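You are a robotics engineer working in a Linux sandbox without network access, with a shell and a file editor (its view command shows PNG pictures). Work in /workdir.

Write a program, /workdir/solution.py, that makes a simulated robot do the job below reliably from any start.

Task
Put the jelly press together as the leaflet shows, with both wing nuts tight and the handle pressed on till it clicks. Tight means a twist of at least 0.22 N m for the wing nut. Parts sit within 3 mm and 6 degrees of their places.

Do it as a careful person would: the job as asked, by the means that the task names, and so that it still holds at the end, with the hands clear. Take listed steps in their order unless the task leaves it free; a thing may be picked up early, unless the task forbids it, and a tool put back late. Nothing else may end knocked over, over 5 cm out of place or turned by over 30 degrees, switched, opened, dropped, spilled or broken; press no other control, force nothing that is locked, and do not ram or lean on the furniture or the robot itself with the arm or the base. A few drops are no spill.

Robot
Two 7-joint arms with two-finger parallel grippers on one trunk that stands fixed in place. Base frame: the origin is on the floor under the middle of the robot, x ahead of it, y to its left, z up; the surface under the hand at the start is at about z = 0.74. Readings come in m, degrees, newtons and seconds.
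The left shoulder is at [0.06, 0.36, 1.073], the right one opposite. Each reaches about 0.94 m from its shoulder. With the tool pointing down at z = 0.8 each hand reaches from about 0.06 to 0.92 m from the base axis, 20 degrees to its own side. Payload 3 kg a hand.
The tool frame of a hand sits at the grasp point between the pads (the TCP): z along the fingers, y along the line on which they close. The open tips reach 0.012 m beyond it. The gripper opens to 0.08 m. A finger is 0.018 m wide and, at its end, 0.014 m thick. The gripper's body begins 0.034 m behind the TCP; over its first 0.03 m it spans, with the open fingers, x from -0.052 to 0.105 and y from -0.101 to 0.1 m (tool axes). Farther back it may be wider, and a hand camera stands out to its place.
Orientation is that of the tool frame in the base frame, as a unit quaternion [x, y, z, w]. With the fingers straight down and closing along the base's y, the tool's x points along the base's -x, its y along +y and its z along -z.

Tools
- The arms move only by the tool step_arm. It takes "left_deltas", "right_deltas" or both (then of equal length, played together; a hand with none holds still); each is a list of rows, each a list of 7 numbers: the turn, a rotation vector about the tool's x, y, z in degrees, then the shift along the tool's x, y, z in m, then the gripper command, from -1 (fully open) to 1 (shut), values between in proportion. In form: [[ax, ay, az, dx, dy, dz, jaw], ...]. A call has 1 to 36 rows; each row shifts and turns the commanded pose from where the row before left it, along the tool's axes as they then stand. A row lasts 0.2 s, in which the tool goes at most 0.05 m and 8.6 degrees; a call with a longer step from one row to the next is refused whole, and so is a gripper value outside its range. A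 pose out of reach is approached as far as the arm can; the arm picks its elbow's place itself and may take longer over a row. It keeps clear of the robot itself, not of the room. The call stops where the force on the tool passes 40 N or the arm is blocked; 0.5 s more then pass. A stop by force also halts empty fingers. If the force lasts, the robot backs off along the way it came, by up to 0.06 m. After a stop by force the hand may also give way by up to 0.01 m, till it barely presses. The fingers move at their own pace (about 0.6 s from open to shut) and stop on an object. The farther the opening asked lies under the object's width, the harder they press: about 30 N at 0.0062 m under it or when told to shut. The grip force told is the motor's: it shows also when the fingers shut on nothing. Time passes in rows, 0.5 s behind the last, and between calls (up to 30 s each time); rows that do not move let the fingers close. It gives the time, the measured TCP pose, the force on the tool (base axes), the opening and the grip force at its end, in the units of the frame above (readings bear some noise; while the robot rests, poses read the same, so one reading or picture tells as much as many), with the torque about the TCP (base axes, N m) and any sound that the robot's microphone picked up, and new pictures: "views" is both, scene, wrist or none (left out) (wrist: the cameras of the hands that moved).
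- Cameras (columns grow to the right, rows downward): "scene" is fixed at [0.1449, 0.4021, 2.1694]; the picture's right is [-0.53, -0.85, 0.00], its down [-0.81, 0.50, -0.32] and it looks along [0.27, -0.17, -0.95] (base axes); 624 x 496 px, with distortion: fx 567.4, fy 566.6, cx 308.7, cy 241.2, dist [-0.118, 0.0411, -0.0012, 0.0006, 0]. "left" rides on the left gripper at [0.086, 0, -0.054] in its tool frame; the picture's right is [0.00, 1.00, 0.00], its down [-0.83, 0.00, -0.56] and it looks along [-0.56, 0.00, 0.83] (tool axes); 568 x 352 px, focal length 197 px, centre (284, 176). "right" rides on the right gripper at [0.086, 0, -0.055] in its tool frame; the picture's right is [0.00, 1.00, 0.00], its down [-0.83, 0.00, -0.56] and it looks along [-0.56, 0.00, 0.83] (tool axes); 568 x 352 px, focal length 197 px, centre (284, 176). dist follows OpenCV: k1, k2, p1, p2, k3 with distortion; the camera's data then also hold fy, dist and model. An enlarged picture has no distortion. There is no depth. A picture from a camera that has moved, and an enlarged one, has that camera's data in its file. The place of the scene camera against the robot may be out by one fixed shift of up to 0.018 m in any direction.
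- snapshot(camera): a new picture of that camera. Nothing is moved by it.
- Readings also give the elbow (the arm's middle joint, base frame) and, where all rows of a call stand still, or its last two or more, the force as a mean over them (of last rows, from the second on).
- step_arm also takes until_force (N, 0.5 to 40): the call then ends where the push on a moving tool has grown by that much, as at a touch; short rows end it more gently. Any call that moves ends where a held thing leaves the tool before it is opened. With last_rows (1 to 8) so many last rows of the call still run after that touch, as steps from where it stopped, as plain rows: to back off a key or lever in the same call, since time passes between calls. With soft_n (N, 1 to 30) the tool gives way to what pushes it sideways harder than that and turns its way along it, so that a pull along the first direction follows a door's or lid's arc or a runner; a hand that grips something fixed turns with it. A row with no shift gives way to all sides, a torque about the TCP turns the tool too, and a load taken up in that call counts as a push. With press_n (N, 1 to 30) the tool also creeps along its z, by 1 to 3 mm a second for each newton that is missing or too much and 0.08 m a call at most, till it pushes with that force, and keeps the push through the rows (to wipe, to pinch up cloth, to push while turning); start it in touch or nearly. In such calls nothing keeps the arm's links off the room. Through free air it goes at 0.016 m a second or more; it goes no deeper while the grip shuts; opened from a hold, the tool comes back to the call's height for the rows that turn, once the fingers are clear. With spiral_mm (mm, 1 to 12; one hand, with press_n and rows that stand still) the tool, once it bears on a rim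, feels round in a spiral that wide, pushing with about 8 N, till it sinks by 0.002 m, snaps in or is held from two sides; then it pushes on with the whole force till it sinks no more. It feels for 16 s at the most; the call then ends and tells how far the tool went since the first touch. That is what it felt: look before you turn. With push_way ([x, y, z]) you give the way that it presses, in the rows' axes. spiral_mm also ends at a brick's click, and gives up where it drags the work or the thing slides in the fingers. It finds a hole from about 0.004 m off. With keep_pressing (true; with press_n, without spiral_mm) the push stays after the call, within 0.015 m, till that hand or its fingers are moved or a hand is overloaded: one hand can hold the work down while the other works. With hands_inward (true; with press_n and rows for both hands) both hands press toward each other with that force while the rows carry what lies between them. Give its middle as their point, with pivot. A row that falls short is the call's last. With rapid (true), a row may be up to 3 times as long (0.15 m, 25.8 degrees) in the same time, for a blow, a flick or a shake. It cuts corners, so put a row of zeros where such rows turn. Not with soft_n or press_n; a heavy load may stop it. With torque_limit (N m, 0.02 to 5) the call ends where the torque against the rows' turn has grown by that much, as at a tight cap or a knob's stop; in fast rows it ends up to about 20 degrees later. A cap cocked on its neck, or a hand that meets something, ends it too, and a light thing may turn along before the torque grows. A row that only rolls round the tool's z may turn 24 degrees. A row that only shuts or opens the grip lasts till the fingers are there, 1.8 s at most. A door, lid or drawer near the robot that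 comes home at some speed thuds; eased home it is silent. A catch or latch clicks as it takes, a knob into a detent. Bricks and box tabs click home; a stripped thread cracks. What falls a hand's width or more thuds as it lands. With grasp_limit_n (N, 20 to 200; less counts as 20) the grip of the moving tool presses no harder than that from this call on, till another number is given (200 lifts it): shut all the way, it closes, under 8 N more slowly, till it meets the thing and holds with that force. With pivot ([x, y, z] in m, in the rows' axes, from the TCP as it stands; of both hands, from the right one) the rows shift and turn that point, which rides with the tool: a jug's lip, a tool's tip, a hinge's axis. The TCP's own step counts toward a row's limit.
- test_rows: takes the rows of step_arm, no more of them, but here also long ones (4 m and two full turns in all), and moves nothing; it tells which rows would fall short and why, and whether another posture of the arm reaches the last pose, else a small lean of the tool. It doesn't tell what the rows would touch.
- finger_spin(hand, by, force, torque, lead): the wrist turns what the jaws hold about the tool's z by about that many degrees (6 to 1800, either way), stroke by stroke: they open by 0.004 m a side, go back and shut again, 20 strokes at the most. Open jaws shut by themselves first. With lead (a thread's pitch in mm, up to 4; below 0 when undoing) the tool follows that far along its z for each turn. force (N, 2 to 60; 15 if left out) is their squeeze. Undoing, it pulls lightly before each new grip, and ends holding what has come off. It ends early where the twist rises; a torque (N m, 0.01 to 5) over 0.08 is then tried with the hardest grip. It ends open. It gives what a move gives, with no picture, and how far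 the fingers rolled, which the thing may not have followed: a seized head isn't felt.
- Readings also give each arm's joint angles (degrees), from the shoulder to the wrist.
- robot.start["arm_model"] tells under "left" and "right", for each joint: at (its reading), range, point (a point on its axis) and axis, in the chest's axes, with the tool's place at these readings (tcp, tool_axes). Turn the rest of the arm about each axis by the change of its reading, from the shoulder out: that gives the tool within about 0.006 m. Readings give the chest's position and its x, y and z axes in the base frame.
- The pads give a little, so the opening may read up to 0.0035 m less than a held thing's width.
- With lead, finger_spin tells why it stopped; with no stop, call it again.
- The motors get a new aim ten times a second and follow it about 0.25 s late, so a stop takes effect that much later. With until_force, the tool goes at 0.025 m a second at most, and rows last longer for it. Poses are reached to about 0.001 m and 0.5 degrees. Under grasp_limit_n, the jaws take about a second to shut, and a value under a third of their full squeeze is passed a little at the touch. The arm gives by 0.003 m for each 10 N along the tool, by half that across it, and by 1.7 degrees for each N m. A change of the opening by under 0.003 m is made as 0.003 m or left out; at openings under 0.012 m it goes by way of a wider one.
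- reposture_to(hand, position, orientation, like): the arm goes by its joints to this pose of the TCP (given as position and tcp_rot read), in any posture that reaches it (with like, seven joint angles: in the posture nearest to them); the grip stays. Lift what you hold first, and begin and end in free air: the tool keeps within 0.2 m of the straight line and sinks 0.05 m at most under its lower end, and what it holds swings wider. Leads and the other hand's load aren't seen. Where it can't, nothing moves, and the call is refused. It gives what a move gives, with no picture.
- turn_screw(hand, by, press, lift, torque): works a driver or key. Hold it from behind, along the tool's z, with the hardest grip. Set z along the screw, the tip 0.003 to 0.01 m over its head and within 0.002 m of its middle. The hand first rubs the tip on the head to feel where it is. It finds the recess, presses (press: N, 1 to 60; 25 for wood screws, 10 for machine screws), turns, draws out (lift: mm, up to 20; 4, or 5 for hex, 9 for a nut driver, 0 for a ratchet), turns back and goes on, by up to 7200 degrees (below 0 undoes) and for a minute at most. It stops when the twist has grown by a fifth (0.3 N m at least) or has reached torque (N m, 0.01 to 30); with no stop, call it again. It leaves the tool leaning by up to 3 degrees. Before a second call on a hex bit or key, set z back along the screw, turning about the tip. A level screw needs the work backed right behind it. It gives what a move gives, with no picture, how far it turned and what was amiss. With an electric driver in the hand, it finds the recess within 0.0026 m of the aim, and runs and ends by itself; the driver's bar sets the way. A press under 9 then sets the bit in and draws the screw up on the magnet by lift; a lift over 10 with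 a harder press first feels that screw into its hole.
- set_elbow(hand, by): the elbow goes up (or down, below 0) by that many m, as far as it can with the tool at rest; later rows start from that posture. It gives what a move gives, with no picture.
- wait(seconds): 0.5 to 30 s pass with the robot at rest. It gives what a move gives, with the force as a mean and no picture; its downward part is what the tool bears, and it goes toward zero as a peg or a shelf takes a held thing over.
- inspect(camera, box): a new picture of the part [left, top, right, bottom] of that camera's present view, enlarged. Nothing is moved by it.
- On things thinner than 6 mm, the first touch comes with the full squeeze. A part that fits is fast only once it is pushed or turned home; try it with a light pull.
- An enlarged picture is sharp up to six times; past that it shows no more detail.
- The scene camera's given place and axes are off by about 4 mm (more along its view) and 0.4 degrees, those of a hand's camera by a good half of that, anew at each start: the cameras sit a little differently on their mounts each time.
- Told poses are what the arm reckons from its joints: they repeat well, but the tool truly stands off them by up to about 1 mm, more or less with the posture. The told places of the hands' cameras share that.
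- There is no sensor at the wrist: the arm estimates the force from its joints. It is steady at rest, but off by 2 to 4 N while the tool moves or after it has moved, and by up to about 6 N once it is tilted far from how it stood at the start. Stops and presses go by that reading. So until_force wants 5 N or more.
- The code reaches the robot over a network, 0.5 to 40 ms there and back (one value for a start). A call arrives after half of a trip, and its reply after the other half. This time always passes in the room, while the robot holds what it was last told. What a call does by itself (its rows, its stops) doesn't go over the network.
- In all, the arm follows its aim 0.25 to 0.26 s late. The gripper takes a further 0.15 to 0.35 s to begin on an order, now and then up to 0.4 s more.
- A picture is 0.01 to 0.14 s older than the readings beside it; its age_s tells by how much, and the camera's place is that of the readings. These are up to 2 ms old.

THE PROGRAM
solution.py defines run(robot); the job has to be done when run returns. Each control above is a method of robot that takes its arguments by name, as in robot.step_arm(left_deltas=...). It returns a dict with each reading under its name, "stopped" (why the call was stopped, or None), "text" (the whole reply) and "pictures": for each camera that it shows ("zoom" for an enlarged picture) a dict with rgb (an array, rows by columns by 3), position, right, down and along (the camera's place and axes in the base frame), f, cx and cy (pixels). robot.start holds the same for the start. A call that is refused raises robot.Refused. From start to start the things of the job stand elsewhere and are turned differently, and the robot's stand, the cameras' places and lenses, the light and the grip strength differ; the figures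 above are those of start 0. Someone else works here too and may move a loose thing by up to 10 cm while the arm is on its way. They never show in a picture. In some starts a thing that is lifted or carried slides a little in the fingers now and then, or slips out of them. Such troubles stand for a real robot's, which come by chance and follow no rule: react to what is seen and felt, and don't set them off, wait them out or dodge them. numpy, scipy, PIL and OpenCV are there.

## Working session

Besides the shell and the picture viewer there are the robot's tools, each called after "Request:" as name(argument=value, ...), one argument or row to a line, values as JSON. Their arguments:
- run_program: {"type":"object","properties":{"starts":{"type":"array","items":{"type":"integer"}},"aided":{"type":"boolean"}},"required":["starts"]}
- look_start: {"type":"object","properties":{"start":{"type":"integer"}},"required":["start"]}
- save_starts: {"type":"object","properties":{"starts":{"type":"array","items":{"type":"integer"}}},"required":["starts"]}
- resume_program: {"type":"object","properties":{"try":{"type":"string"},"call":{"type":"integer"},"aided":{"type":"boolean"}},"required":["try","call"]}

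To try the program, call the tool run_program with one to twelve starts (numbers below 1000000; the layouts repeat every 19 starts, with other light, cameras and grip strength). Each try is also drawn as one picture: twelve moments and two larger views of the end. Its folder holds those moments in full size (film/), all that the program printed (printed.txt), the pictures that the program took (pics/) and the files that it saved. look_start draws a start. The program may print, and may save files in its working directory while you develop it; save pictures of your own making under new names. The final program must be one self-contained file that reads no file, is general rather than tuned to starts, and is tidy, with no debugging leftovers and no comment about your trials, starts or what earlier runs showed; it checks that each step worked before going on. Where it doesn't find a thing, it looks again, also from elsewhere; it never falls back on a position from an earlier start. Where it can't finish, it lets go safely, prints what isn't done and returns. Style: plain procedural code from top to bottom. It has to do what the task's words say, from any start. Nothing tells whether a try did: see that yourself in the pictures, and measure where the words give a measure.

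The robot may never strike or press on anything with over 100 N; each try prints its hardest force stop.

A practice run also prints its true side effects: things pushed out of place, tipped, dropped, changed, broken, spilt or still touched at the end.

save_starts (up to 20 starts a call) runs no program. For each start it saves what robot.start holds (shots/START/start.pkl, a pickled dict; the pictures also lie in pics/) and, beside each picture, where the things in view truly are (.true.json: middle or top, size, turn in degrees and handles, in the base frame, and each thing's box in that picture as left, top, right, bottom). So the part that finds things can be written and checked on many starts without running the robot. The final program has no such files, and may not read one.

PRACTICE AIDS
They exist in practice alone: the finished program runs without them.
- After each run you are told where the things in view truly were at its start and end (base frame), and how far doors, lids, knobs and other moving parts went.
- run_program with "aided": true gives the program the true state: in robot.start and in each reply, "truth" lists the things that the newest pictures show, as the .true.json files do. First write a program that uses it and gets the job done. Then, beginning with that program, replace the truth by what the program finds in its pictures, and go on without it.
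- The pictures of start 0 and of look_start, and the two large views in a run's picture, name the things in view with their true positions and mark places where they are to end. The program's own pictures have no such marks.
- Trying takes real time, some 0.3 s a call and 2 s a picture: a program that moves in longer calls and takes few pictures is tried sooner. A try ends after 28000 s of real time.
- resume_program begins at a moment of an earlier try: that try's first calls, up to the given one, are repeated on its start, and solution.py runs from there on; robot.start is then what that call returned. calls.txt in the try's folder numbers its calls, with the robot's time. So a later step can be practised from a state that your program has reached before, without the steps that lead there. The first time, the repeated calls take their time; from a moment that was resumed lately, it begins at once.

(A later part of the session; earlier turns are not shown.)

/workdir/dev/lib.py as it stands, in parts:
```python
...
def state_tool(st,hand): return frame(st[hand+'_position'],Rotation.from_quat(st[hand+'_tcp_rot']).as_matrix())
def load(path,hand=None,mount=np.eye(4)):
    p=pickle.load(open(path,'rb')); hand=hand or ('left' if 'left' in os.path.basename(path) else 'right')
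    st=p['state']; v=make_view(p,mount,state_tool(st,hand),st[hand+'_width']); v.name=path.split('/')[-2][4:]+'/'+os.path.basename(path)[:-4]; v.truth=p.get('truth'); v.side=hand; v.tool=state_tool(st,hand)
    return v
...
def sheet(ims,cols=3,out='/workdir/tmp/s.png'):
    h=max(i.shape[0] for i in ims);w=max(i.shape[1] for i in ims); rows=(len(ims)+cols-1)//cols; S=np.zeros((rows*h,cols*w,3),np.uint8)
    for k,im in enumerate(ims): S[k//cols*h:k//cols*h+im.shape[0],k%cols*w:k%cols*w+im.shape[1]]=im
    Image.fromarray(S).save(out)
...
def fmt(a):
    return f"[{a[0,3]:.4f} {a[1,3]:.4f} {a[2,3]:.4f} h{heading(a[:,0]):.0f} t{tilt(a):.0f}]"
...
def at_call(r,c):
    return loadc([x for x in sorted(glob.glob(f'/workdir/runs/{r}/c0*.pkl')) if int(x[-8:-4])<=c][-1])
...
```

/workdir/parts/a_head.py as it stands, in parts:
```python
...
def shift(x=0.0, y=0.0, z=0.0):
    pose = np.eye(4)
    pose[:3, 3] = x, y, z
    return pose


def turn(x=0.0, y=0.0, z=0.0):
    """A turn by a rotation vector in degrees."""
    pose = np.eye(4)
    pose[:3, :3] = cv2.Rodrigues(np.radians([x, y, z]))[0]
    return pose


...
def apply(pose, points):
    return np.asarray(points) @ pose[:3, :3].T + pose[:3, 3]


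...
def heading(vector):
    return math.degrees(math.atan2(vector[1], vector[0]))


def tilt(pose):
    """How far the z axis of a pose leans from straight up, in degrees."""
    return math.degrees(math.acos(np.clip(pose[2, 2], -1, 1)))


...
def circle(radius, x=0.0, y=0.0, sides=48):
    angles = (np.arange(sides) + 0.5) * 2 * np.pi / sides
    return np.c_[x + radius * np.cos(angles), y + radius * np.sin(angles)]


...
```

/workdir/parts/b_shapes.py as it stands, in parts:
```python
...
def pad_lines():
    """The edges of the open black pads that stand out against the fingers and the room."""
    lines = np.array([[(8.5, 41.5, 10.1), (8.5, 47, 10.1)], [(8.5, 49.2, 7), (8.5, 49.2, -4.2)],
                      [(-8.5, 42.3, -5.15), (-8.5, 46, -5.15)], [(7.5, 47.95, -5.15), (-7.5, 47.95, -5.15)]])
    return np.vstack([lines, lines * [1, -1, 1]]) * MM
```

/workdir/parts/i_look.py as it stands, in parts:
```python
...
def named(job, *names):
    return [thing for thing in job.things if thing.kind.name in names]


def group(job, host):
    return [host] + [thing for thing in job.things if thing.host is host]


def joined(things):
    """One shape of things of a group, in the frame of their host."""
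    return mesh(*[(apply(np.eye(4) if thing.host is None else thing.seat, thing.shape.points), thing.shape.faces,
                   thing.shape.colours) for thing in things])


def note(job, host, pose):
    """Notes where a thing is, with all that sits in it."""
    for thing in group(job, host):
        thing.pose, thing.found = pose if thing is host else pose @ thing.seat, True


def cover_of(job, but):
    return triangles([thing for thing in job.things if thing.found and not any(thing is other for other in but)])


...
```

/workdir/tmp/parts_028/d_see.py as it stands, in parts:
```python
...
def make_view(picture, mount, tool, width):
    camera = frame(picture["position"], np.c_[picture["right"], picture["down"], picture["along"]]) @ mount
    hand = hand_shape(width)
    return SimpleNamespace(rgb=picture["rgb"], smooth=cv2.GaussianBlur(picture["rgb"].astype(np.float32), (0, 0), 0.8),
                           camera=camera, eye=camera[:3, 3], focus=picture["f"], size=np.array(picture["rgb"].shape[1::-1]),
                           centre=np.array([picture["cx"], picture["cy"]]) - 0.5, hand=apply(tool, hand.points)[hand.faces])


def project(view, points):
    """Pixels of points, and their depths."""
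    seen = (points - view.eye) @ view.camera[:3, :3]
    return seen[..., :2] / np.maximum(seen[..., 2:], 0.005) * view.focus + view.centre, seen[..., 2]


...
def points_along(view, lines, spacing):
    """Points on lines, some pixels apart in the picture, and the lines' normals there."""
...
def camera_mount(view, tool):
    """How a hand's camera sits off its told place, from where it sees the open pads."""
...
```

View /workdir/tmp/s.png

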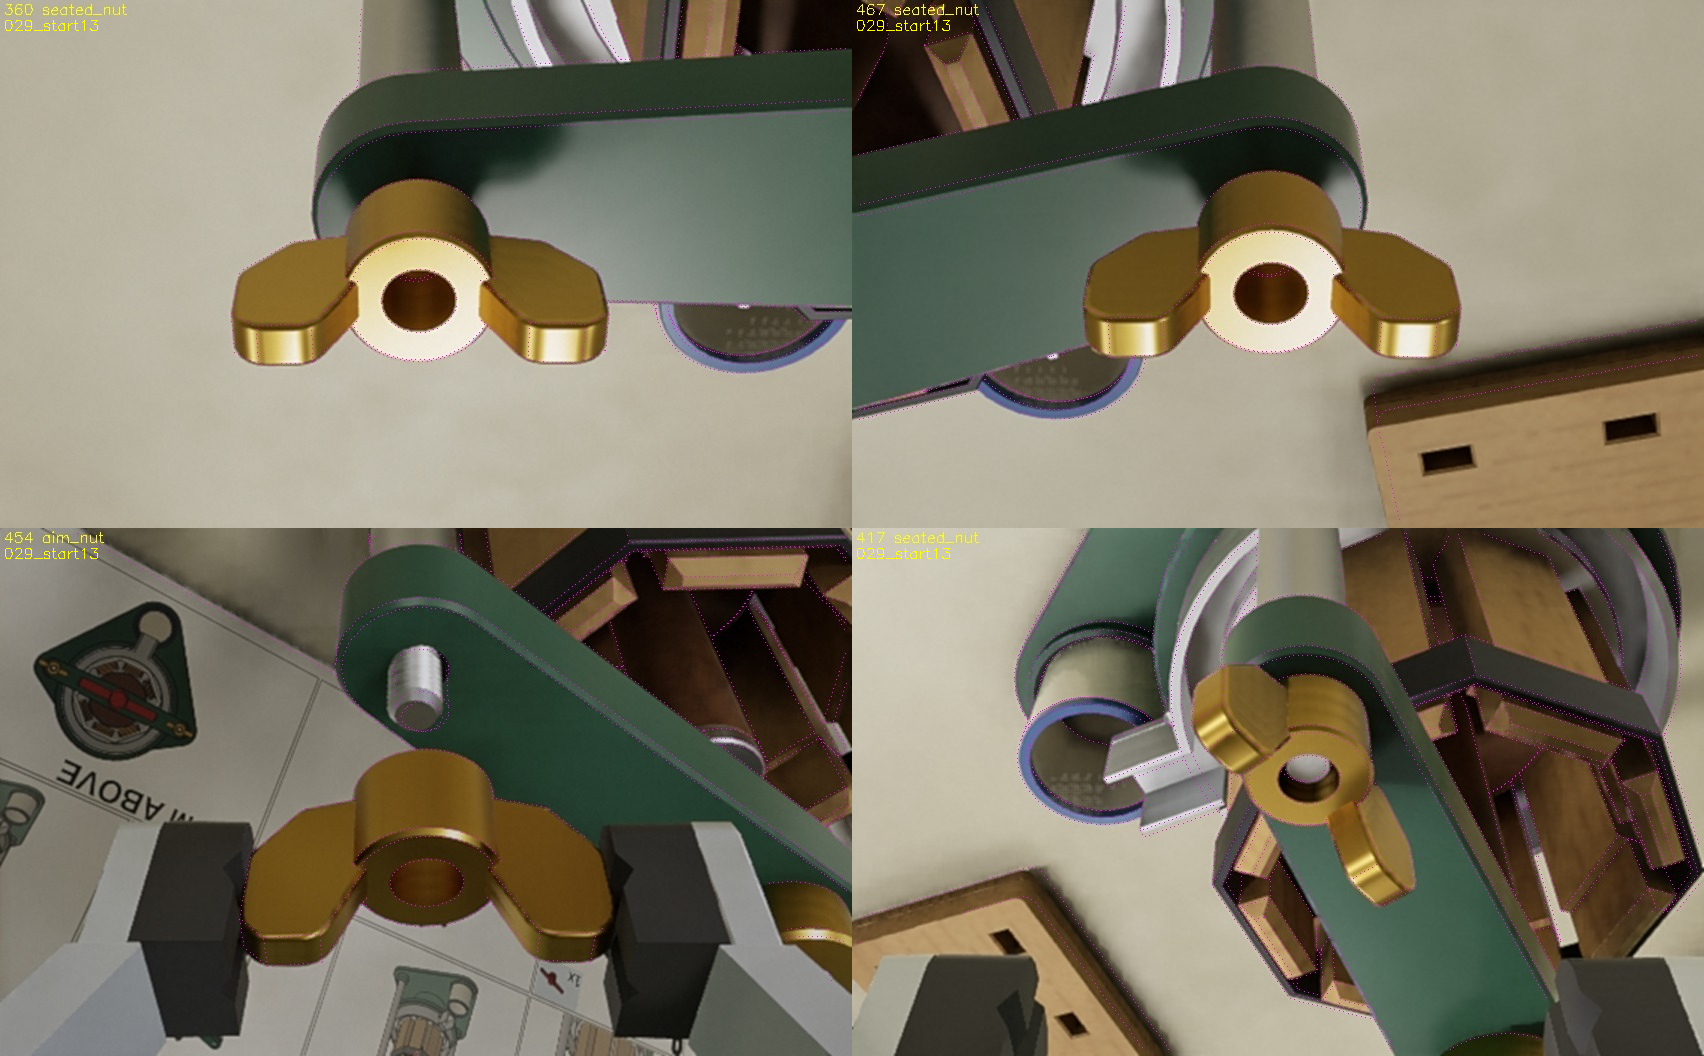

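```bash
cd /workdir/dev && cat > t21.py <<'E'
exec(open('/workdir/dev/lib.py').read())
for s in (4,6,10,11,13,14,18):
    fs=sorted(glob.glob(f'/workdir/runs/029_start{s}/p0*.pkl')); P=[pickle.load(open(f,'rb')) for f in fs]
    log=open(f'/workdir/runs/029_start{s}/log.txt').read().splitlines()
    placed={int(l.split()[0]) for l in log if l.split()[1]=='place'}
    rows={'left':[],'right':[]}; mounts={}
    for f,p,nx in zip(fs,P,P[1:]):
        n=int(f[-8:-4])
        if n not in placed: continue
        T=state_tool(p['state'],p['side']); b=nx['things'][0][1]
        rows[p['side']].append((n,heading(T[:,0]),T[2,3],tilt(T),*b[:3,3])); mounts[p['side']]=p['mount'][:3,3]*1e3
    for side,r in rows.items():
        if len(r)<6: continue
        r=np.array(r); h=np.radians(r[:,1]); c,sn=np.cos(h),np.sin(h); o,z=np.ones(len(r)),np.zeros(len(r))
        A=np.vstack([np.c_[o,z,c,-sn],np.c_[z,o,sn,c]]); y=np.r_[r[:,4],r[:,5]]*1e3
        x=np.linalg.lstsq(A,y,rcond=None)[0]
        print(s,side,len(r),'centre',x[:2].round(1),'tool bias',x[2:].round(1),'rms',np.std(A@x-y).round(2),'z',(r[:,6].mean()*1e3).round(1),'mount',mounts[side].round(1),'heading spread',np.hypot(c.mean(),sn.mean()).round(2))
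E
python t21.py; grep mount ../runs/029_start*/log.txt | cut -c1-100
```

```text
4 left 36 centre [600.2  80.9] tool bias [-1.2 -1.1] rms 0.58 z 738.8 mount [ 0.6 -1.6  2.2] heading spread 0.47
4 right 18 centre [601.9  82.3] tool bias [-0.3  0.9] rms 0.38 z 739.2 mount [-0.2 -2.5 -1.6] heading spread 0.61
6 left 38 centre [607.2  85. ] tool bias [-1.9 -0.8] rms 0.57 z 739.1 mount [-2.  -2.6 -5.3] heading spread 0.56
6 right 22 centre [608.   85.8] tool bias [-0.2  0.2] rms 0.37 z 740.1 mount [ 0.7 -1.2  5.8] heading spread 0.52
10 left 33 centre [576.4  56.6] tool bias [ 0.  -1.4] rms 0.59 z 738.8 mount [0.7 1.1 2.5] heading spread 0.7
10 right 33 centre [576.8  57.8] tool bias [-0.8  0.8] rms 0.64 z 740.6 mount [-2.4  2.3  4.7] heading spread 0.41
11 left 30 centre [573.4 129.1] tool bias [0.6 0.2] rms 0.43 z 739.7 mount [-0.7 -0.4  3.7] heading spread 0.71
11 right 31 centre [572.6 128.6] tool bias [-1.8 -0.2] rms 0.52 z 739.4 mount [ 0.8 -0.5  4.2] heading spread 0.5
13 left 47 centre [621.9  81.4] tool bias [-2.7  0.9] rms 13.65 z 739.5 mount [-1.3  1.1 -4.5] heading spread 0.49
13 right 13 centre [576.5  84. ] tool bias [-20.1  46.3] rms 22.68 z 742.5 mount [0.2 0.6 1.4] heading spread 0.69
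14 left 42 centre [473.6  45.2] tool bias [-1.3  1.6] rms 0.54 z 739.7 mount [-0.4  1.   3.3] heading spread 0.41
14 right 15 centre [474.8  43.3] tool bias [-0.2 -0.6] rms 0.55 z 739.9 mount [ 2.7 -2.   6. ] heading spread 0.48
18 left 17 centre [627.6 -35.8] tool bias [-1.5 -0.1] rms 0.47 z 739.5 mount [ 1.5  0.9 -0.6] heading spread 0.76
18 right 39 centre [629.4 -35. ] tool bias [0.6 0.4] rms 0.33 z 739.7 mount [-0.2  0.   0. ] heading spread 0.39
../runs/029_start0/log.txt:   7 left mount (0.7 0.9 -1.0) 1.00
../runs/029_start0/log.txt:  15 right mount (-2.3 2.0 -4.2) 1.00
../runs/029_start0/log.txt: 610   STOP stopped in row 14 (left hand): the torque grew by the amount 
../runs/029_start0/log.txt: 634   STOP stopped in row 15 (left hand): the torque grew by the amount 
../runs/029_start10/log.txt:   8 left mount (0.7 1.1 2.5) 1.00
../runs/029_start10/log.txt:  16 right mount (-2.4 2.3 4.7) 1.00
../runs/029_start10/log.txt: 490   STOP stopped in row 19 (right hand): the torque grew by the amoun
../runs/029_start10/log.txt: 492   STOP stopped in row 8 (right hand): the torque grew by the amount
../runs/029_start10/log.txt: 655   STOP stopped in row 13 (right hand): the torque grew by the amoun
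../runs/029_start10/log.txt: 657   STOP stopped in row 8 (right hand): the torque grew by the amount
../runs/029_start11/log.txt:   7 left mount (-0.7 -0.4 3.7) 1.00
../runs/029_start11/log.txt:  15 right mount (0.8 -0.5 4.2) 1.00
../runs/029_start11/log.txt: 468   STOP stopped in row 16 (right hand): the torque grew by the amoun
../runs/029_start11/log.txt: 470   STOP stopped in row 9 (right hand): the torque grew by the amount
../runs/029_start11/log.txt: 607   STOP stopped in row 14 (right hand): the torque grew by the amoun
../runs/029_start11/log.txt: 609   STOP stopped in row 8 (right hand): the torque grew by the amount
../runs/029_start13/log.txt:   7 left mount (-1.3 1.1 -4.5) 1.00
../runs/029_start13/log.txt:  15 right mount (0.2 0.6 1.4) 1.00
../runs/029_start13/log.txt: 411   STOP stopped in row 13 (left hand): the torque grew by the amount
../runs/029_start13/log.txt: 413   STOP stopped in row 8 (left hand): the torque grew by the amount 
../runs/029_start13/log.txt: 518   STOP stopped in row 13 (left hand): the torque grew by the amount
../runs/029_start13/log.txt: 524   STOP stopped in row 17 (left hand): the torque grew by the amount
../runs/029_start13/log.txt: 538   STOP stopped in row 8 (left hand): the torque grew by the amount 
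../runs/029_start13/log.txt: 540   STOP stopped in row 8 (left hand): the torque grew by the amount 
../runs/029_start13/log.txt: 569   STOP stopped in row 6 (left hand): the torque grew by the amount 
../runs/029_start13/log.txt: 571   STOP stopped in row 8 (left hand): the torque grew by the amount 
../runs/029_start14/log.txt:   7 left mount (-0.4 1.0 3.3) 1.00
../runs/029_start14/log.txt:  15 right mount (2.7 -2.0 6.0) 1.00
../runs/029_start14/log.txt: 441   STOP stopped in row 13 (left hand): the torque grew by the amount
../runs/029_start14/log.txt: 443   STOP stopped in row 7 (left hand): the torque grew by the amount 
../runs/029_start14/log.txt: 599   STOP stopped in row 17 (left hand): the torque grew by the amount
../runs/029_start14/log.txt: 601   STOP stopped in row 8 (left hand): the torque grew by the amount 
../runs/029_start15/log.txt:   7 left mount (-0.5 4.5 -3.5) 1.00
../runs/029_start15/log.txt:  15 right mount (-0.6 -1.3 2.6) 1.00
../runs/029_start15/log.txt: 532   STOP stopped in row 9 (right hand): the torque grew by the amount
../runs/029_start15/log.txt: 534   STOP stopped in row 8 (right hand): the torque grew by the amount
../runs/029_start17/log.txt:   6 left mount (0.6 0.7 4.4) 1.00
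../runs/029_start17/log.txt:  14 right mount (-0.4 -0.7 2.2) 1.00
../runs/029_start18/log.txt:   6 left mount (1.5 0.9 -0.6) 1.00
../runs/029_start18/log.txt:  14 right mount (-0.2 0.0 0.0) 1.00
../runs/029_start18/log.txt: 444   STOP stopped in row 19 (right hand): the torque grew by the amoun
../runs/029_start18/log.txt: 446   STOP stopped in row 8 (right hand): the torque grew by the amount
../runs/029_start18/log.txt: 551   STOP stopped in row 9 (right hand): the torque grew by the amount
../runs/029_start18/log.txt: 553   STOP stopped in row 8 (right hand): the torque grew by the amount
../runs/029_start3/log.txt:   7 left mount (-0.8 0.2 -0.9) 0.98
../runs/029_start3/log.txt:  15 right mount (-3.3 -1.7 2.9) 1.00
../runs/029_start3/log.txt: 447   STOP stopped in row 18 (right hand): the torque grew by the amount
../runs/029_start3/log.txt: 449   STOP stopped in row 8 (right hand): the torque grew by the amount 
../runs/029_start4/log.txt:   7 left mount (0.6 -1.6 2.2) 1.00
../runs/029_start4/log.txt:  15 right mount (-0.2 -2.5 -1.6) 1.00
../runs/029_start4/log.txt: 455   STOP stopped in row 18 (left hand): the torque grew by the amount 
../runs/029_start4/log.txt: 457   STOP stopped in row 7 (left hand): the torque grew by the amount a
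../runs/029_start4/log.txt: 607   STOP stopped in row 18 (right hand): the torque grew by the amount
../runs/029_start4/log.txt: 609   STOP stopped in row 7 (right hand): the torque grew by the amount 
../runs/029_start6/log.txt:   7 left mount (-2.0 -2.6 -5.3) 1.00
../runs/029_start6/log.txt:  15 right mount (0.7 -1.2 5.8) 1.00
../runs/029_start6/log.txt: 572   STOP stopped in row 18 (left hand): the torque grew by the amount 
../runs/029_start6/log.txt: 574   STOP stopped in row 9 (left hand): the torque grew by the amount a
../runs/029_start6/log.txt: 706   STOP stopped in row 10 (right hand): the torque grew by the amount
../runs/029_start6/log.txt: 708   STOP stopped in row 7 (right hand): the torque grew by the amount 
../runs/029_start8/log.txt:   7 left mount (1.1 0.4 4.8) 1.00
../runs/029_start8/log.txt:  15 right mount (0.7 -0.1 1.4) 1.00
```

```bash
cd /workdir && cat > solution.py <<'E'
import numpy as np, pickle
def run(robot):
    out = []
    def go(row, n):
        return robot.step_arm(left_deltas=[[x / n for x in row] + [-1]] * n, views="none")
    r = robot.step_arm(left_deltas=[[0, 0, 0, 0, 0, 0, -0.35]], views="none")
    r = robot.step_arm(left_deltas=[[0, 0, 0, 0, 0, -0.015, -0.35]] * 2, views="none")
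    r = go([0, 0, -45, 0, 0, 0], 4)
    sign = 1
    for up in (0.0, 0.04, 0.08):
        if up: r = go([0, 0, 0, 0, 0, -up], 4)
        for k in range(7):
            if k: r = go([0, 0, sign * 45, 0, 0, 0], 4)
            p = robot.inspect(camera="left", box=[284 - 150, 60, 284 + 150, 60 + 186])
            out.append((dict(p["pictures"]["zoom"]), {k: v for k, v in r.items() if k not in ("pictures", "text")}, p.get("truth")))
        sign = -sign
    pickle.dump(out, open("circle.pkl", "wb"))
E
```

```text
(no output)
```

Request:
resume_program(
  try="029_start13",
  call=517,
  aided=true,
)

```text
start 13: the program ran to its end; ended at 860 s after 44 calls; force stops 0; side effects: none; picture: runs/032_start13/film.png
truly, at the start (base frame, m): press base middle [0.59, 0.085, 0.852], turned -92.0 degrees; juice cup middle [0.4, 0.401, 0.763], turned -88.0 degrees; juice pan middle [0.566, 0.335, 0.752], turned 166.0 degrees; oak stave middle [0.337, -0.002, 0.794], turned -5.0 degrees; oak stave middle [0.332, -0.064, 0.794], turned -5.0 degrees; oak stave middle [0.326, -0.126, 0.794], turned -5.0 degrees; oak stave middle [0.321, -0.188, 0.794], turned -5.0 degrees; oak stave middle [0.397, -0.008, 0.794], turned -5.0 degrees; oak stave middle [0.391, -0.069, 0.794], turned -5.0 degrees; oak stave middle [0.386, -0.131, 0.794], turned -5.0 degrees; oak stave middle [0.381, -0.193, 0.794], turned -5.0 degrees; basket hoop middle [0.523, -0.115, 0.748], turned -90.0 degrees; cross beam middle [0.433, -0.405, 0.781], turned -178.0 degrees; wing nut middle [0.584, 0.589, 0.749], turned -15.0 degrees; wing nut middle [0.466, -0.214, 0.749], turned -108.0 degrees; press handle middle [0.67, -0.192, 0.754], turned -145.0 degrees
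truly, at the end (base frame, m): press base middle [0.59, 0.085, 0.852], turned -92.0 degrees; juice cup middle [0.509, 0.087, 0.774], turned 105.0 degrees; juice pan middle [0.612, 0.085, 0.816], turned -92.0 degrees; oak stave middle [0.579, 0.086, 0.856], turned -2.0 degrees; oak stave middle [0.673, 0.083, 0.856], turned -2.0 degrees; oak stave middle [0.658, 0.05, 0.856], turned -47.0 degrees; oak stave middle [0.594, 0.119, 0.856], turned 133.0 degrees; oak stave middle [0.592, 0.052, 0.856], turned 43.0 degrees; oak stave middle [0.66, 0.116, 0.856], turned 43.0 degrees; oak stave middle [0.627, 0.131, 0.856], turned -92.0 degrees; oak stave middle [0.624, 0.037, 0.856], turned 88.0 degrees; basket hoop middle [0.626, 0.084, 0.892], turned -137.0 degrees; press ram middle [0.627, 0.083, 0.868], turned -180.0 degrees; cross beam middle [0.626, 0.084, 0.961], turned -92.0 degrees; wing nut middle [0.63, 0.179, 0.965], turned 103.0 degrees; wing nut middle [0.624, -0.011, 0.965], turned -177.0 degrees
```

```bash
cd /workdir/dev && cat > t22.py <<'E'
exec(open('/workdir/dev/lib.py').read())
job=at_call('029_start13',517); arm=job.arms[0]
out=pickle.load(open('/workdir/runs/032_start13/circle.pkl','rb'))
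base=job.things[0]; members=group(job,base); nut=[t for t in named(job,'nut')][0]
guides=[t for t in members if t.kind.name in('base','beam')]; shape=joined(guides)
truth=shift(0.6263,0.0842,0.74)@turn(z=-92); note(job,base,truth)
for name,mount in (('pads',arm.mount),('none',np.eye(4))):
  print(name)
  for p,st,tr in out:
    T=state_tool(st,'left'); v=make_view(p,mount,T,st['left_width'])
    seat=truth@shift(0.095,0,0.214)
    res=[]
    for sz in (0.0007,0.005):
        pose,sup=fit([v],shape,truth,cover_of(job,guides),[0.006,0.006,sz,0.1,0.1,2],0.003,shift(*seat[:3,3]))
        d=((pose@shift(0.095,0,0.214))[:3,3]-seat[:3,3])*1e3
        res.append(f"world {d.round(1)} tool {(T[:3,:3].T@d).round(1)} {sup:.2f}")
    print(fmt(T),[round(x) for x in st['left_joint angles']],*res)
E
python t22.py
```

```text
pads
[0.6189 -0.0097 1.0070 h-128 t180] [37, 25, -5, 94, 2, 61, 84] world [-0.6  0.9 -0. ] tool [-0.3  1.1  0. ] 0.84 world [-0.6  0.9 -0.1] tool [-0.4  1.1  0.1] 0.84
[0.6187 -0.0100 1.0072 h-174 t180] [32, 24, 2, 94, -1, 61, 40] world [ 0.6  0.4 -0.5] tool [-0.6  0.4  0.5] 0.94 world [ 0.6  0.4 -0.5] tool [-0.7  0.4  0.5] 0.93
[0.6187 -0.0101 1.0071 h142 t180] [26, 25, 8, 94, -4, 62, -2] world [ 0.8 -1.2 -0.6] tool [-1.4 -0.5  0.6] 0.93 world [ 0.8 -1.2 -0.7] tool [-1.4 -0.5  0.7] 0.93
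[0.6191 -0.0099 1.0062 h96 t180] [21, 25, 15, 94, -8, 62, -46] world [-0.4 -2.5  0.2] tool [-2.4 -0.6 -0.3] 0.85 world [-0.4 -2.5  0.3] tool [-2.4 -0.7 -0.3] 0.86
[0.6189 -0.0105 1.0070 h51 t180] [17, 26, 20, 94, -10, 62, -89] world [-2.  -2.4  0.7] tool [-3.1 -0.1 -0.7] 0.84 world [-2.  -2.4  0.8] tool [-3.1 -0.  -0.8] 0.85
[0.6182 -0.0105 1.0063 h6 t180] [11, 27, 27, 94, -13, 62, -132] world [-3.1 -1.5  0.5] tool [-3.2  1.1 -0.5] 0.86 world [-3.1 -1.5  0.5] tool [-3.2  1.1 -0.5] 0.87
[0.6190 -0.0105 1.0061 h-39 t180] [5, 29, 34, 94, -18, 63, -174] world [-3.2  0.6 -0.2] tool [-2.9  1.5  0.2] 0.86 world [-3.3  0.6 -0.4] tool [-3.   1.6  0.4] 0.87
[0.6189 -0.0098 1.0470 h-38 t180] [5, 26, 35, 91, -16, 68, -175] world [-3.8  0.3  0.3] tool [-3.2  2.1 -0.3] 0.90 world [-3.8  0.2  0.3] tool [-3.1  2.2 -0.3] 0.90
[0.6194 -0.0103 1.0463 h7 t180] [10, 25, 28, 91, -12, 67, -132] world [-4.  -1.8 -0. ] tool [-4.1  1.3  0.1] 0.91 world [-3.9 -1.8 -0. ] tool [-4.1  1.3  0. ] 0.91
[0.6183 -0.0105 1.0466 h52 t180] [15, 24, 22, 91, -10, 67, -89] world [-1.8 -3.2  0.3] tool [-3.7  0.5 -0.4] 0.93 world [-1.8 -3.2  0.5] tool [-3.7  0.6 -0.5] 0.92
[0.6185 -0.0102 1.0465 h97 t180] [20, 23, 16, 91, -7, 67, -45] world [-0.4 -1.2  0.5] tool [-1.2 -0.5 -0.5] 0.86 world [-0.5 -0.7  1.5] tool [-0.6 -0.6 -1.5] 0.90
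[0.6189 -0.0105 1.0468 h142 t180] [25, 23, 10, 91, -4, 66, -2] world [ 0.9 -1.9 -0.8] tool [-1.9 -0.9  0.8] 0.90 world [ 1.  -1.8 -1.1] tool [-1.9 -0.8  1.1] 0.89
[0.6192 -0.0104 1.0470 h-173 t180] [30, 23, 4, 91, -2, 66, 42] world [ 0.7  0.4 -0.6] tool [-0.8  0.3  0.6] 0.92 world [ 0.8  0.4 -0.6] tool [-0.8  0.3  0.6] 0.91
[0.6187 -0.0105 1.0464 h-128 t180] [34, 23, -1, 91, 0, 66, 85] world [-0.5  1.5 -0.2] tool [-0.9  1.3  0.2] 0.92 world [-0.5  1.5 -0.2] tool [-0.9  1.3  0.2] 0.92
[0.6188 -0.0099 1.1265 h-128 t180] [34, 21, -1, 82, 0, 77, 85] world [-0.6  2.1 -0.6] tool [-1.3  1.8  0.6] 0.94 world [-0.5  2.2 -0.9] tool [-1.4  1.8  0.9] 0.94
[0.6195 -0.0103 1.1267 h-174 t180] [30, 21, 4, 82, -2, 77, 41] world [ 1.1  0.5 -0.6] tool [-1.2  0.4  0.6] 0.97 world [ 1.3  0.6 -1. ] tool [-1.3  0.4  1. ] 0.96
[0.6192 -0.0102 1.1263 h142 t180] [26, 21, 10, 82, -4, 77, -3] world [ 0.8 -1.4 -0. ] tool [-1.4 -0.6  0. ] 0.94 world [ 0.8 -1.3 -0.1] tool [-1.4 -0.6  0.1] 0.95
[0.6195 -0.0099 1.1267 h97 t180] [21, 22, 15, 82, -6, 78, -47] world [ 0.  -4.3  0.2] tool [-4.2 -0.5 -0.2] 0.95 world [-0.1 -3.4  2.4] tool [-3.4 -0.5 -2.4] 0.95
[0.6183 -0.0101 1.1266 h51 t180] [17, 22, 21, 82, -8, 78, -90] world [-2.  -2.9  0.6] tool [-3.5  0.3 -0.6] 0.94 world [-1.7 -3.   1.7] tool [-3.4  0.5 -1.7] 0.94
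[0.6192 -0.0100 1.1266 h7 t180] [12, 23, 27, 82, -10, 78, -134] world [-3.8 -2.3  0.4] tool [-4.   1.8 -0.4] 0.95 world [-3.7 -2.3  0.5] tool [-4.   1.9 -0.5] 0.96
[0.6189 -0.0104 1.1266 h-38 t180] [10, 23, 30, 82, -12, 78, -178] world [-4.5  0.   0.3] tool [-3.5  2.7 -0.3] 0.94 world [-4.4 -0.1  0.5] tool [-3.4  2.8 -0.5] 0.94
none
[0.6189 -0.0097 1.0070 h-128 t180] [37, 25, -5, 94, 2, 61, 84] world [-1.6  2.2 -2.3] tool [-0.8  2.6  2.3] 0.84 world [-0.7  3.1 -4.5] tool [-2.   2.4  4.5] 0.83
[0.6187 -0.0100 1.0072 h-174 t180] [32, 24, 2, 94, -1, 61, 40] world [ 1.7  1.8 -4.4] tool [-1.9  1.6  4.4] 0.93 world [ 2.   2.  -4.8] tool [-2.2  1.7  4.8] 0.93
[0.6187 -0.0101 1.0071 h142 t180] [26, 25, 8, 94, -4, 62, -2] world [ 2.5 -1.3 -4.4] tool [-2.8  0.6  4.4] 0.93 world [ 2.9 -1.2 -5.1] tool [-3.   0.9  5.1] 0.92
[0.6191 -0.0099 1.0062 h96 t180] [21, 25, 15, 94, -8, 62, -46] world [ 0.9 -3.8 -2.9] tool [-3.8  0.5  2.9] 0.86 world [ 1.1 -3.9 -4. ] tool [-4.   0.6  4. ] 0.86
[0.6189 -0.0105 1.0070 h51 t180] [17, 26, 20, 94, -10, 62, -89] world [-1.   0.6 -1.8] tool [-0.1 -1.1  1.8] 0.60 world [-1.3  0.7 -2.6] tool [-0.3 -1.5  2.6] 0.60
[0.6182 -0.0105 1.0063 h6 t180] [11, 27, 27, 94, -13, 62, -132] world [-4.3 -3.1 -3.4] tool [-4.6  2.7  3.3] 0.86 world [-4.5 -3.  -3.8] tool [-4.8  2.5  3.8] 0.87
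[0.6190 -0.0105 1.0061 h-39 t180] [5, 29, 34, 94, -18, 63, -174] world [-4.3  0.  -2.7] tool [-3.4  2.7  2.7] 0.83 world [-5.4  0.6 -4.7] tool [-4.6  2.9  4.7] 0.85
[0.6189 -0.0098 1.0470 h-38 t180] [5, 26, 35, 91, -16, 68, -175] world [-5.4 -0.3 -3. ] tool [-4.1  3.6  3. ] 0.89 world [-5.9  0.2 -4. ] tool [-4.8  3.5  4. ] 0.90
[0.6194 -0.0103 1.0463 h7 t180] [10, 25, 28, 91, -12, 67, -132] world [-5.2 -3.7 -3.7] tool [-5.6  3.   3.7] 0.90 world [-5.4 -3.4 -4.3] tool [-5.8  2.7  4.3] 0.90
[0.6183 -0.0105 1.0466 h52 t180] [15, 24, 22, 91, -10, 67, -89] world [-0.4  2.6 -0.2] tool [ 1.8 -1.9  0.3] 0.76 world [-0.7  2.3 -1. ] tool [ 1.4 -1.9  1. ] 0.76
[0.6185 -0.0102 1.0465 h97 t180] [20, 23, 16, 91, -7, 67, -45] world [ 0.8 -1.2 -0.8] tool [-1.3  0.6  0.8] 0.94 world [ 0.9 -2.1 -2.5] tool [-2.2  0.7  2.5] 0.93
[0.6189 -0.0105 1.0468 h142 t180] [25, 23, 10, 91, -4, 66, -2] world [ 2.5 -2.1 -4. ] tool [-3.2 -0.1  4. ] 0.90 world [ 3.1 -1.8 -5.4] tool [-3.5  0.5  5.4] 0.90
[0.6192 -0.0104 1.0470 h-173 t180] [30, 23, 4, 91, -2, 66, 42] world [ 1.8  1.6 -4.3] tool [-2.   1.4  4.3] 0.90 world [ 2.2  1.9 -5. ] tool [-2.4  1.6  5. ] 0.91
[0.6187 -0.0105 1.0464 h-128 t180] [34, 23, -1, 91, 0, 66, 85] world [-1.   3.  -3.2] tool [-1.8  2.7  3.2] 0.91 world [-0.6  3.6 -4.5] tool [-2.5  2.7  4.5] 0.92
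[0.6188 -0.0099 1.1265 h-128 t180] [34, 21, -1, 82, 0, 77, 85] world [-1.2  3.4 -2.7] tool [-1.9  3.   2.7] 0.92 world [-0.6  4.3 -5.1] tool [-3.   3.1  5.1] 0.94
[0.6195 -0.0103 1.1267 h-174 t180] [30, 21, 4, 82, -2, 77, 41] world [ 1.9  1.4 -2.9] tool [-2.   1.2  2.9] 0.96 world [ 2.6  2.1 -5.2] tool [-2.8  1.8  5.1] 0.97
[0.6192 -0.0102 1.1263 h142 t180] [26, 21, 10, 82, -4, 77, -3] world [ 2.2 -1.6 -1.7] tool [-2.7  0.1  1.7] 0.92 world [ 2.8 -1.3 -4.4] tool [-3.   0.8  4.4] 0.95
[0.6195 -0.0099 1.1267 h97 t180] [21, 22, 15, 82, -6, 78, -47] world [ 1.3 -4.2 -0.1] tool [-4.4  0.8  0.1] 0.96 world [ 1.3 -4.6 -0.9] tool [-4.7  0.8  0.8] 0.94
[0.6183 -0.0101 1.1266 h51 t180] [17, 22, 21, 82, -8, 78, -90] world [-1.3 -5.  -0.9] tool [-4.8  2.1  0.8] 0.92 world [-1.7 -5.  -2.4] tool [-5.   1.8  2.4] 0.93
[0.6192 -0.0100 1.1266 h7 t180] [12, 23, 27, 82, -10, 78, -134] world [-4.6 -4.3 -1.9] tool [-5.1  3.7  1.9] 0.94 world [-5.1 -3.9 -3.5] tool [-5.5  3.3  3.5] 0.95
[0.6189 -0.0104 1.1266 h-38 t180] [10, 23, 30, 82, -12, 78, -178] world [-6.1 -0.8 -1.9] tool [-4.3  4.5  1.9] 0.92 world [-6.5 -0.1 -3.8] tool [-5.   4.1  3.8] 0.93
```

```bash
cd /workdir/dev && cat > t23.py <<'E'
exec(open('/workdir/dev/lib.py').read())
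ims=[]
for s,n in ((13,7),(6,7),(11,15),(10,8),(18,14),(14,7)):
    p=pickle.load(open(f'/workdir/runs/029_start{s}/p{n:04d}.pkl','rb')); st=p['state']; T=state_tool(st,p['side'])
    v=make_view(p,np.eye(4),T,0.08); m,sup=camera_mount(v,T); v=make_view(p,m,T,0.08)
    sc=3; im=cv2.resize(np.uint8(255*(v.rgb/255.)**0.55),None,fx=sc,fy=sc,interpolation=cv2.INTER_CUBIC)
    pts=project(v,points_along(v,apply(T,pad_lines()),2)[0])[0]; q=np.round((pts+.5)*sc-.5).astype(int); im[q[:,1],q[:,0]]=(255,0,255)
    y0=max(0,q[:,1].min()-50); l=q[q[:,0]<im.shape[1]/2]; r=q[q[:,0]>im.shape[1]/2]
    c=np.hstack([im[y0:y0+380,max(0,int(a[:,0].mean())-150):][:,:300] for a in (l,r)]).copy()
    cv2.putText(c,f"{s} {p['side']} w{st[p['side']+'_width']}",(3,14),0,0.5,(255,255,0)); ims.append(c); print(s,v.focus,m[:3,3]*1e3,fmt(T))
sheet(ims,3)
E
python t23.py
```

```text
13 356.5 [-1.32742306  1.10143657 -4.47185012] [0.3902 0.3603 1.1904 h180 t180]
6 357.1 [-1.96057596 -2.63497433 -5.2607019 ] [0.3905 0.3597 1.1899 h180 t180]
11 359.5 [ 0.75695923 -0.53133461  4.15904177] [0.3904 -0.3593 1.1903 h-180 t180]
10 353.1 [0.74545646 1.07931507 2.49894446] [0.3900 0.3601 1.1896 h180 t180]
18 354.5 [-0.22225056  0.0012824   0.01637698] [0.3898 -0.3592 1.1909 h-180 t180]
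14 355.2 [-0.37813858  0.98326799  3.33198152] [0.3896 0.3604 1.1905 h180 t180]
```

View /workdir/tmp/s.png

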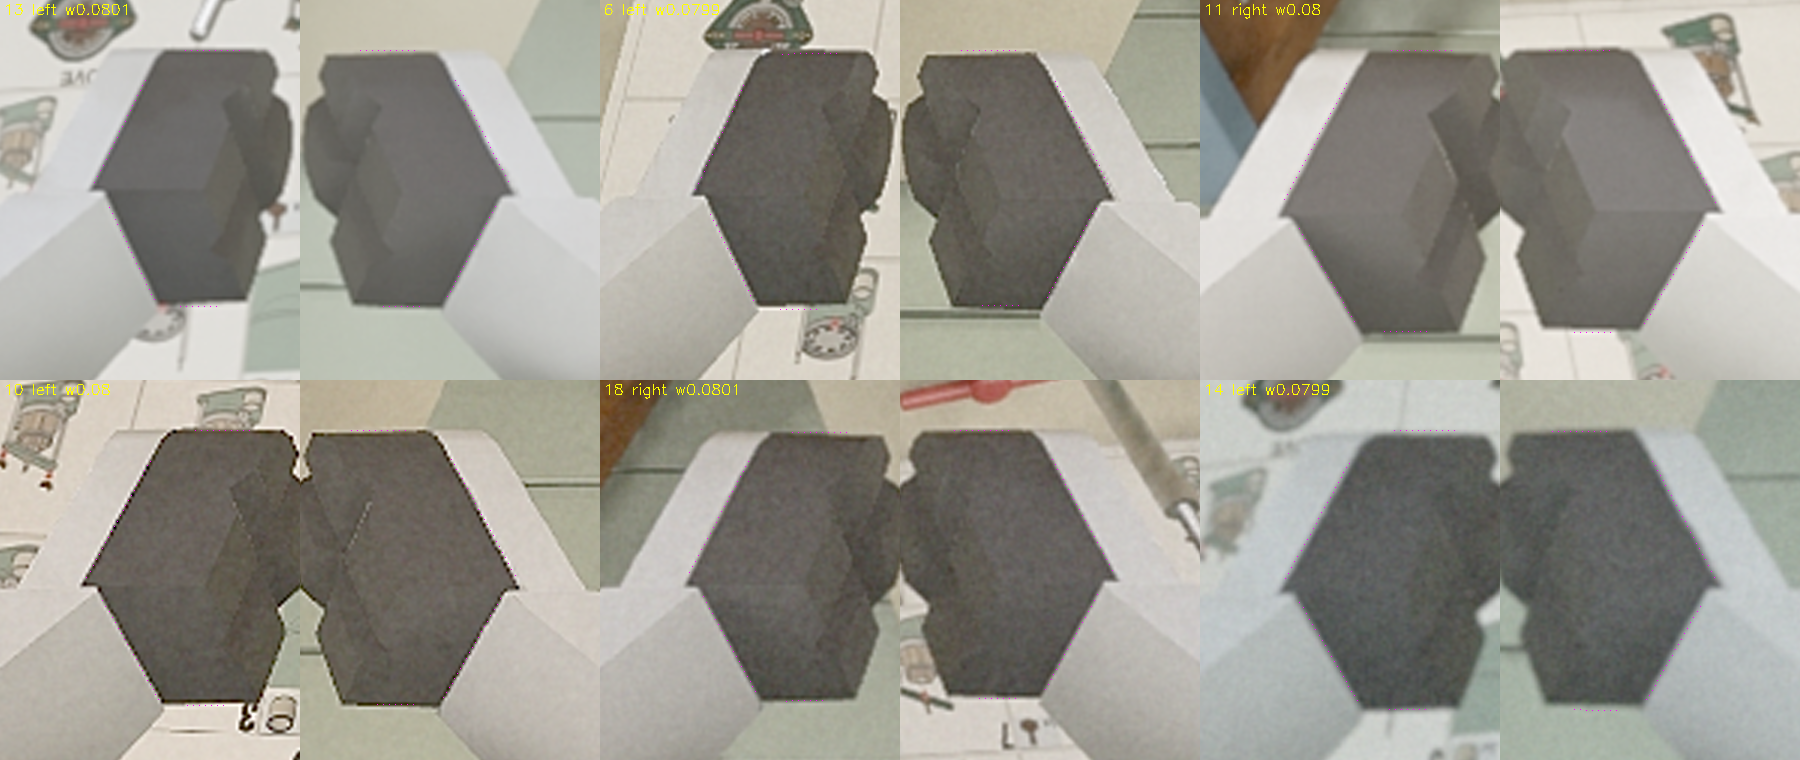

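```bash
cd /workdir/runs && f(){ echo "== $1 $2"; awk -v a=$2 -v b=$3 '$1>=a && $1<=b' 029_start$1/log.txt | cut -c1-140; awk -v a=$4 -v b=$5 '$1>=a && $1<=b' 029_start$1/trace.txt | sed -E 's/ q\[.*\]//' | cut -c1-170; }; grep -h -E "SETBACK|passed" 029_start{15,0,11,18,10}/log.txt | cut -c1-90 | awk '{k=$3 $4 $5 $6 $7} k!=p{print} {p=k}'; f 0 46 56 50 55; f 0 428 440 432 438
```

```text
  59 SETBACK the pan slipped out of the fingers
 384 SETBACK the nut slipped out of the fingers
 538 SETBACK the nut isn't in sight
  54 SETBACK the fingers don't get down to the pan
 296 SETBACK the ram slipped out of the fingers
 344 SETBACK a move was refused: it found no way there; nothing moved
 404 SETBACK the nut slipped out of the fingers
 436   STOP stopped in row 1 (right hand): the force on the tool passed its limit at 40 N 
 460 SETBACK the left hand didn't get through
 461 SETBACK the nut slipped out of the fingers
 616   STOP stopped in row 19 (left hand): the force on the tool passed its limit at 40 N 
 632   STOP stopped in row 12 (left hand): the force on the tool passed its limit at 40 N 
 660 SETBACK the nut doesn't show in its seat
 349   STOP stopped in row 1 (right hand): the force on the tool passed its limit at 40 N 
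 509 SETBACK the right hand didn't get through
 510 SETBACK the nut slipped out of the fingers
 254 SETBACK the hoop isn't between the fingers
 257 SETBACK the stave doesn't go in
 392 SETBACK a move was refused: it found no way there; nothing moved
 535 SETBACK the fingers missed the nut
== 0 46
  46   place 0.89 (-0.5 -0.0 -0.1 -0.1 0.1 0.0)
  46   seated 0.97 (0.3 -0.0 -0.8 -0.3 -0.2 -0.1)
  46 PLAN pan 0.82 left 26.40 0.00 True [0.7515 0.4890 0.7561 h97 t180]
  51 look_at pan 1.55 0.89 (2.1 0.1 -1.1 -0.1 -0.0 -0.6)
  54 SETBACK the fingers don't get down to the pan
  50 t91 left 6  [0.7514 0.4908 0.8265 h97 t180] w38.5 g0.0 F(2.2 -2.5 2.3) T[0.22, 0.12, 0.11] 
  52 t95 left 8 {'until_force': 8} [0.7490 0.4933 0.7906 h96 t180] w38.5 g0.1 F(1.5 -1.8 2.8) T[0.11, 0.13, 0.16] 
  53 t97 left 8 {'until_force': 8} [0.7504 0.4925 0.7681 h96 t180] w38.5 g0.0 F(1.0 -0.1 1.1) T[-0.07, 0.06, 0.16] stopped in row 8 (left hand): the force on the tool cha
  54 t98 left 1  [0.7493 0.4928 0.7690 h96 t180] w38.5 g0.2 F(1.9 0.1 1.9) T[-0.08, 0.19, 0.2] 
  55 t99 left 4  [0.7488 0.4928 0.8093 h96 t180] w38.5 g0.1 F(1.5 -0.8 -1.1) T[-0.03, 0.08, -0.08] 
== 0 428
 431   load 0.91 (0.4 -0.3 -0.1 0.1 -0.2 -0.1)
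 434   above (0.0 -0.6 -0.5 0.1 -0.1 -0.3)
 435   down (0.0 -0.8 0.8 0.1 -0.1 0.3) (1.4 1.2 1.4)
 436   STOP stopped in row 1 (right hand): the force on the tool passed its limit at 40 N (the readings are from after the
 437 PLAN nut 13.52 left 41.60 1.39 False [0.5275 0.0950 0.7567 h60 t155]
 432 t682 right 1  [0.5280 0.0946 0.8739 h-120 t180] w41.0 g30.1 F(0.2 1.8 -1.7) T[-0.31, -0.07, -0.01] 
 433 t683 right 5  [0.5280 0.0950 0.7843 h-120 t180] w41.0 g30.3 F(1.1 0.8 -1.0) T[-0.12, 0.13, 0.09] 
 434 t684 right 3  [0.5280 0.0952 0.7594 h-120 t180] w41.0 g29.7 F(0.4 1.8 -1.4) T[-0.23, -0.05, 0.02] 
 435 t686 right 4 {'until_force': 8} [0.5282 0.0951 0.7531 h-121 t180] w41.0 g30.2 F(1.4 1.2 1.4) T[-0.38, 0.15, 0.1] 
 436 t687 right 1  [0.5273 0.0953 0.7526 h-121 t180] w54.0 g0.1 F(1.1 1.7 0.1) T[-0.34, 0.17, 0.0] stopped in row 1 (right hand): the force on the tool passed its limit a
 437 t688 right 4  [0.5284 0.0951 0.8130 h-120 t180] w54.0 g0.0 F(-0.7 1.0 -0.1) T[-0.22, 0.0, 0.03] 
 438 t698 left 1  [0.3302 0.6198 1.1498 h-135 t180] w54.0 g0.1 F(1.3 0.0 3.0) T[-0.01, 0.12, -0.02] 
```

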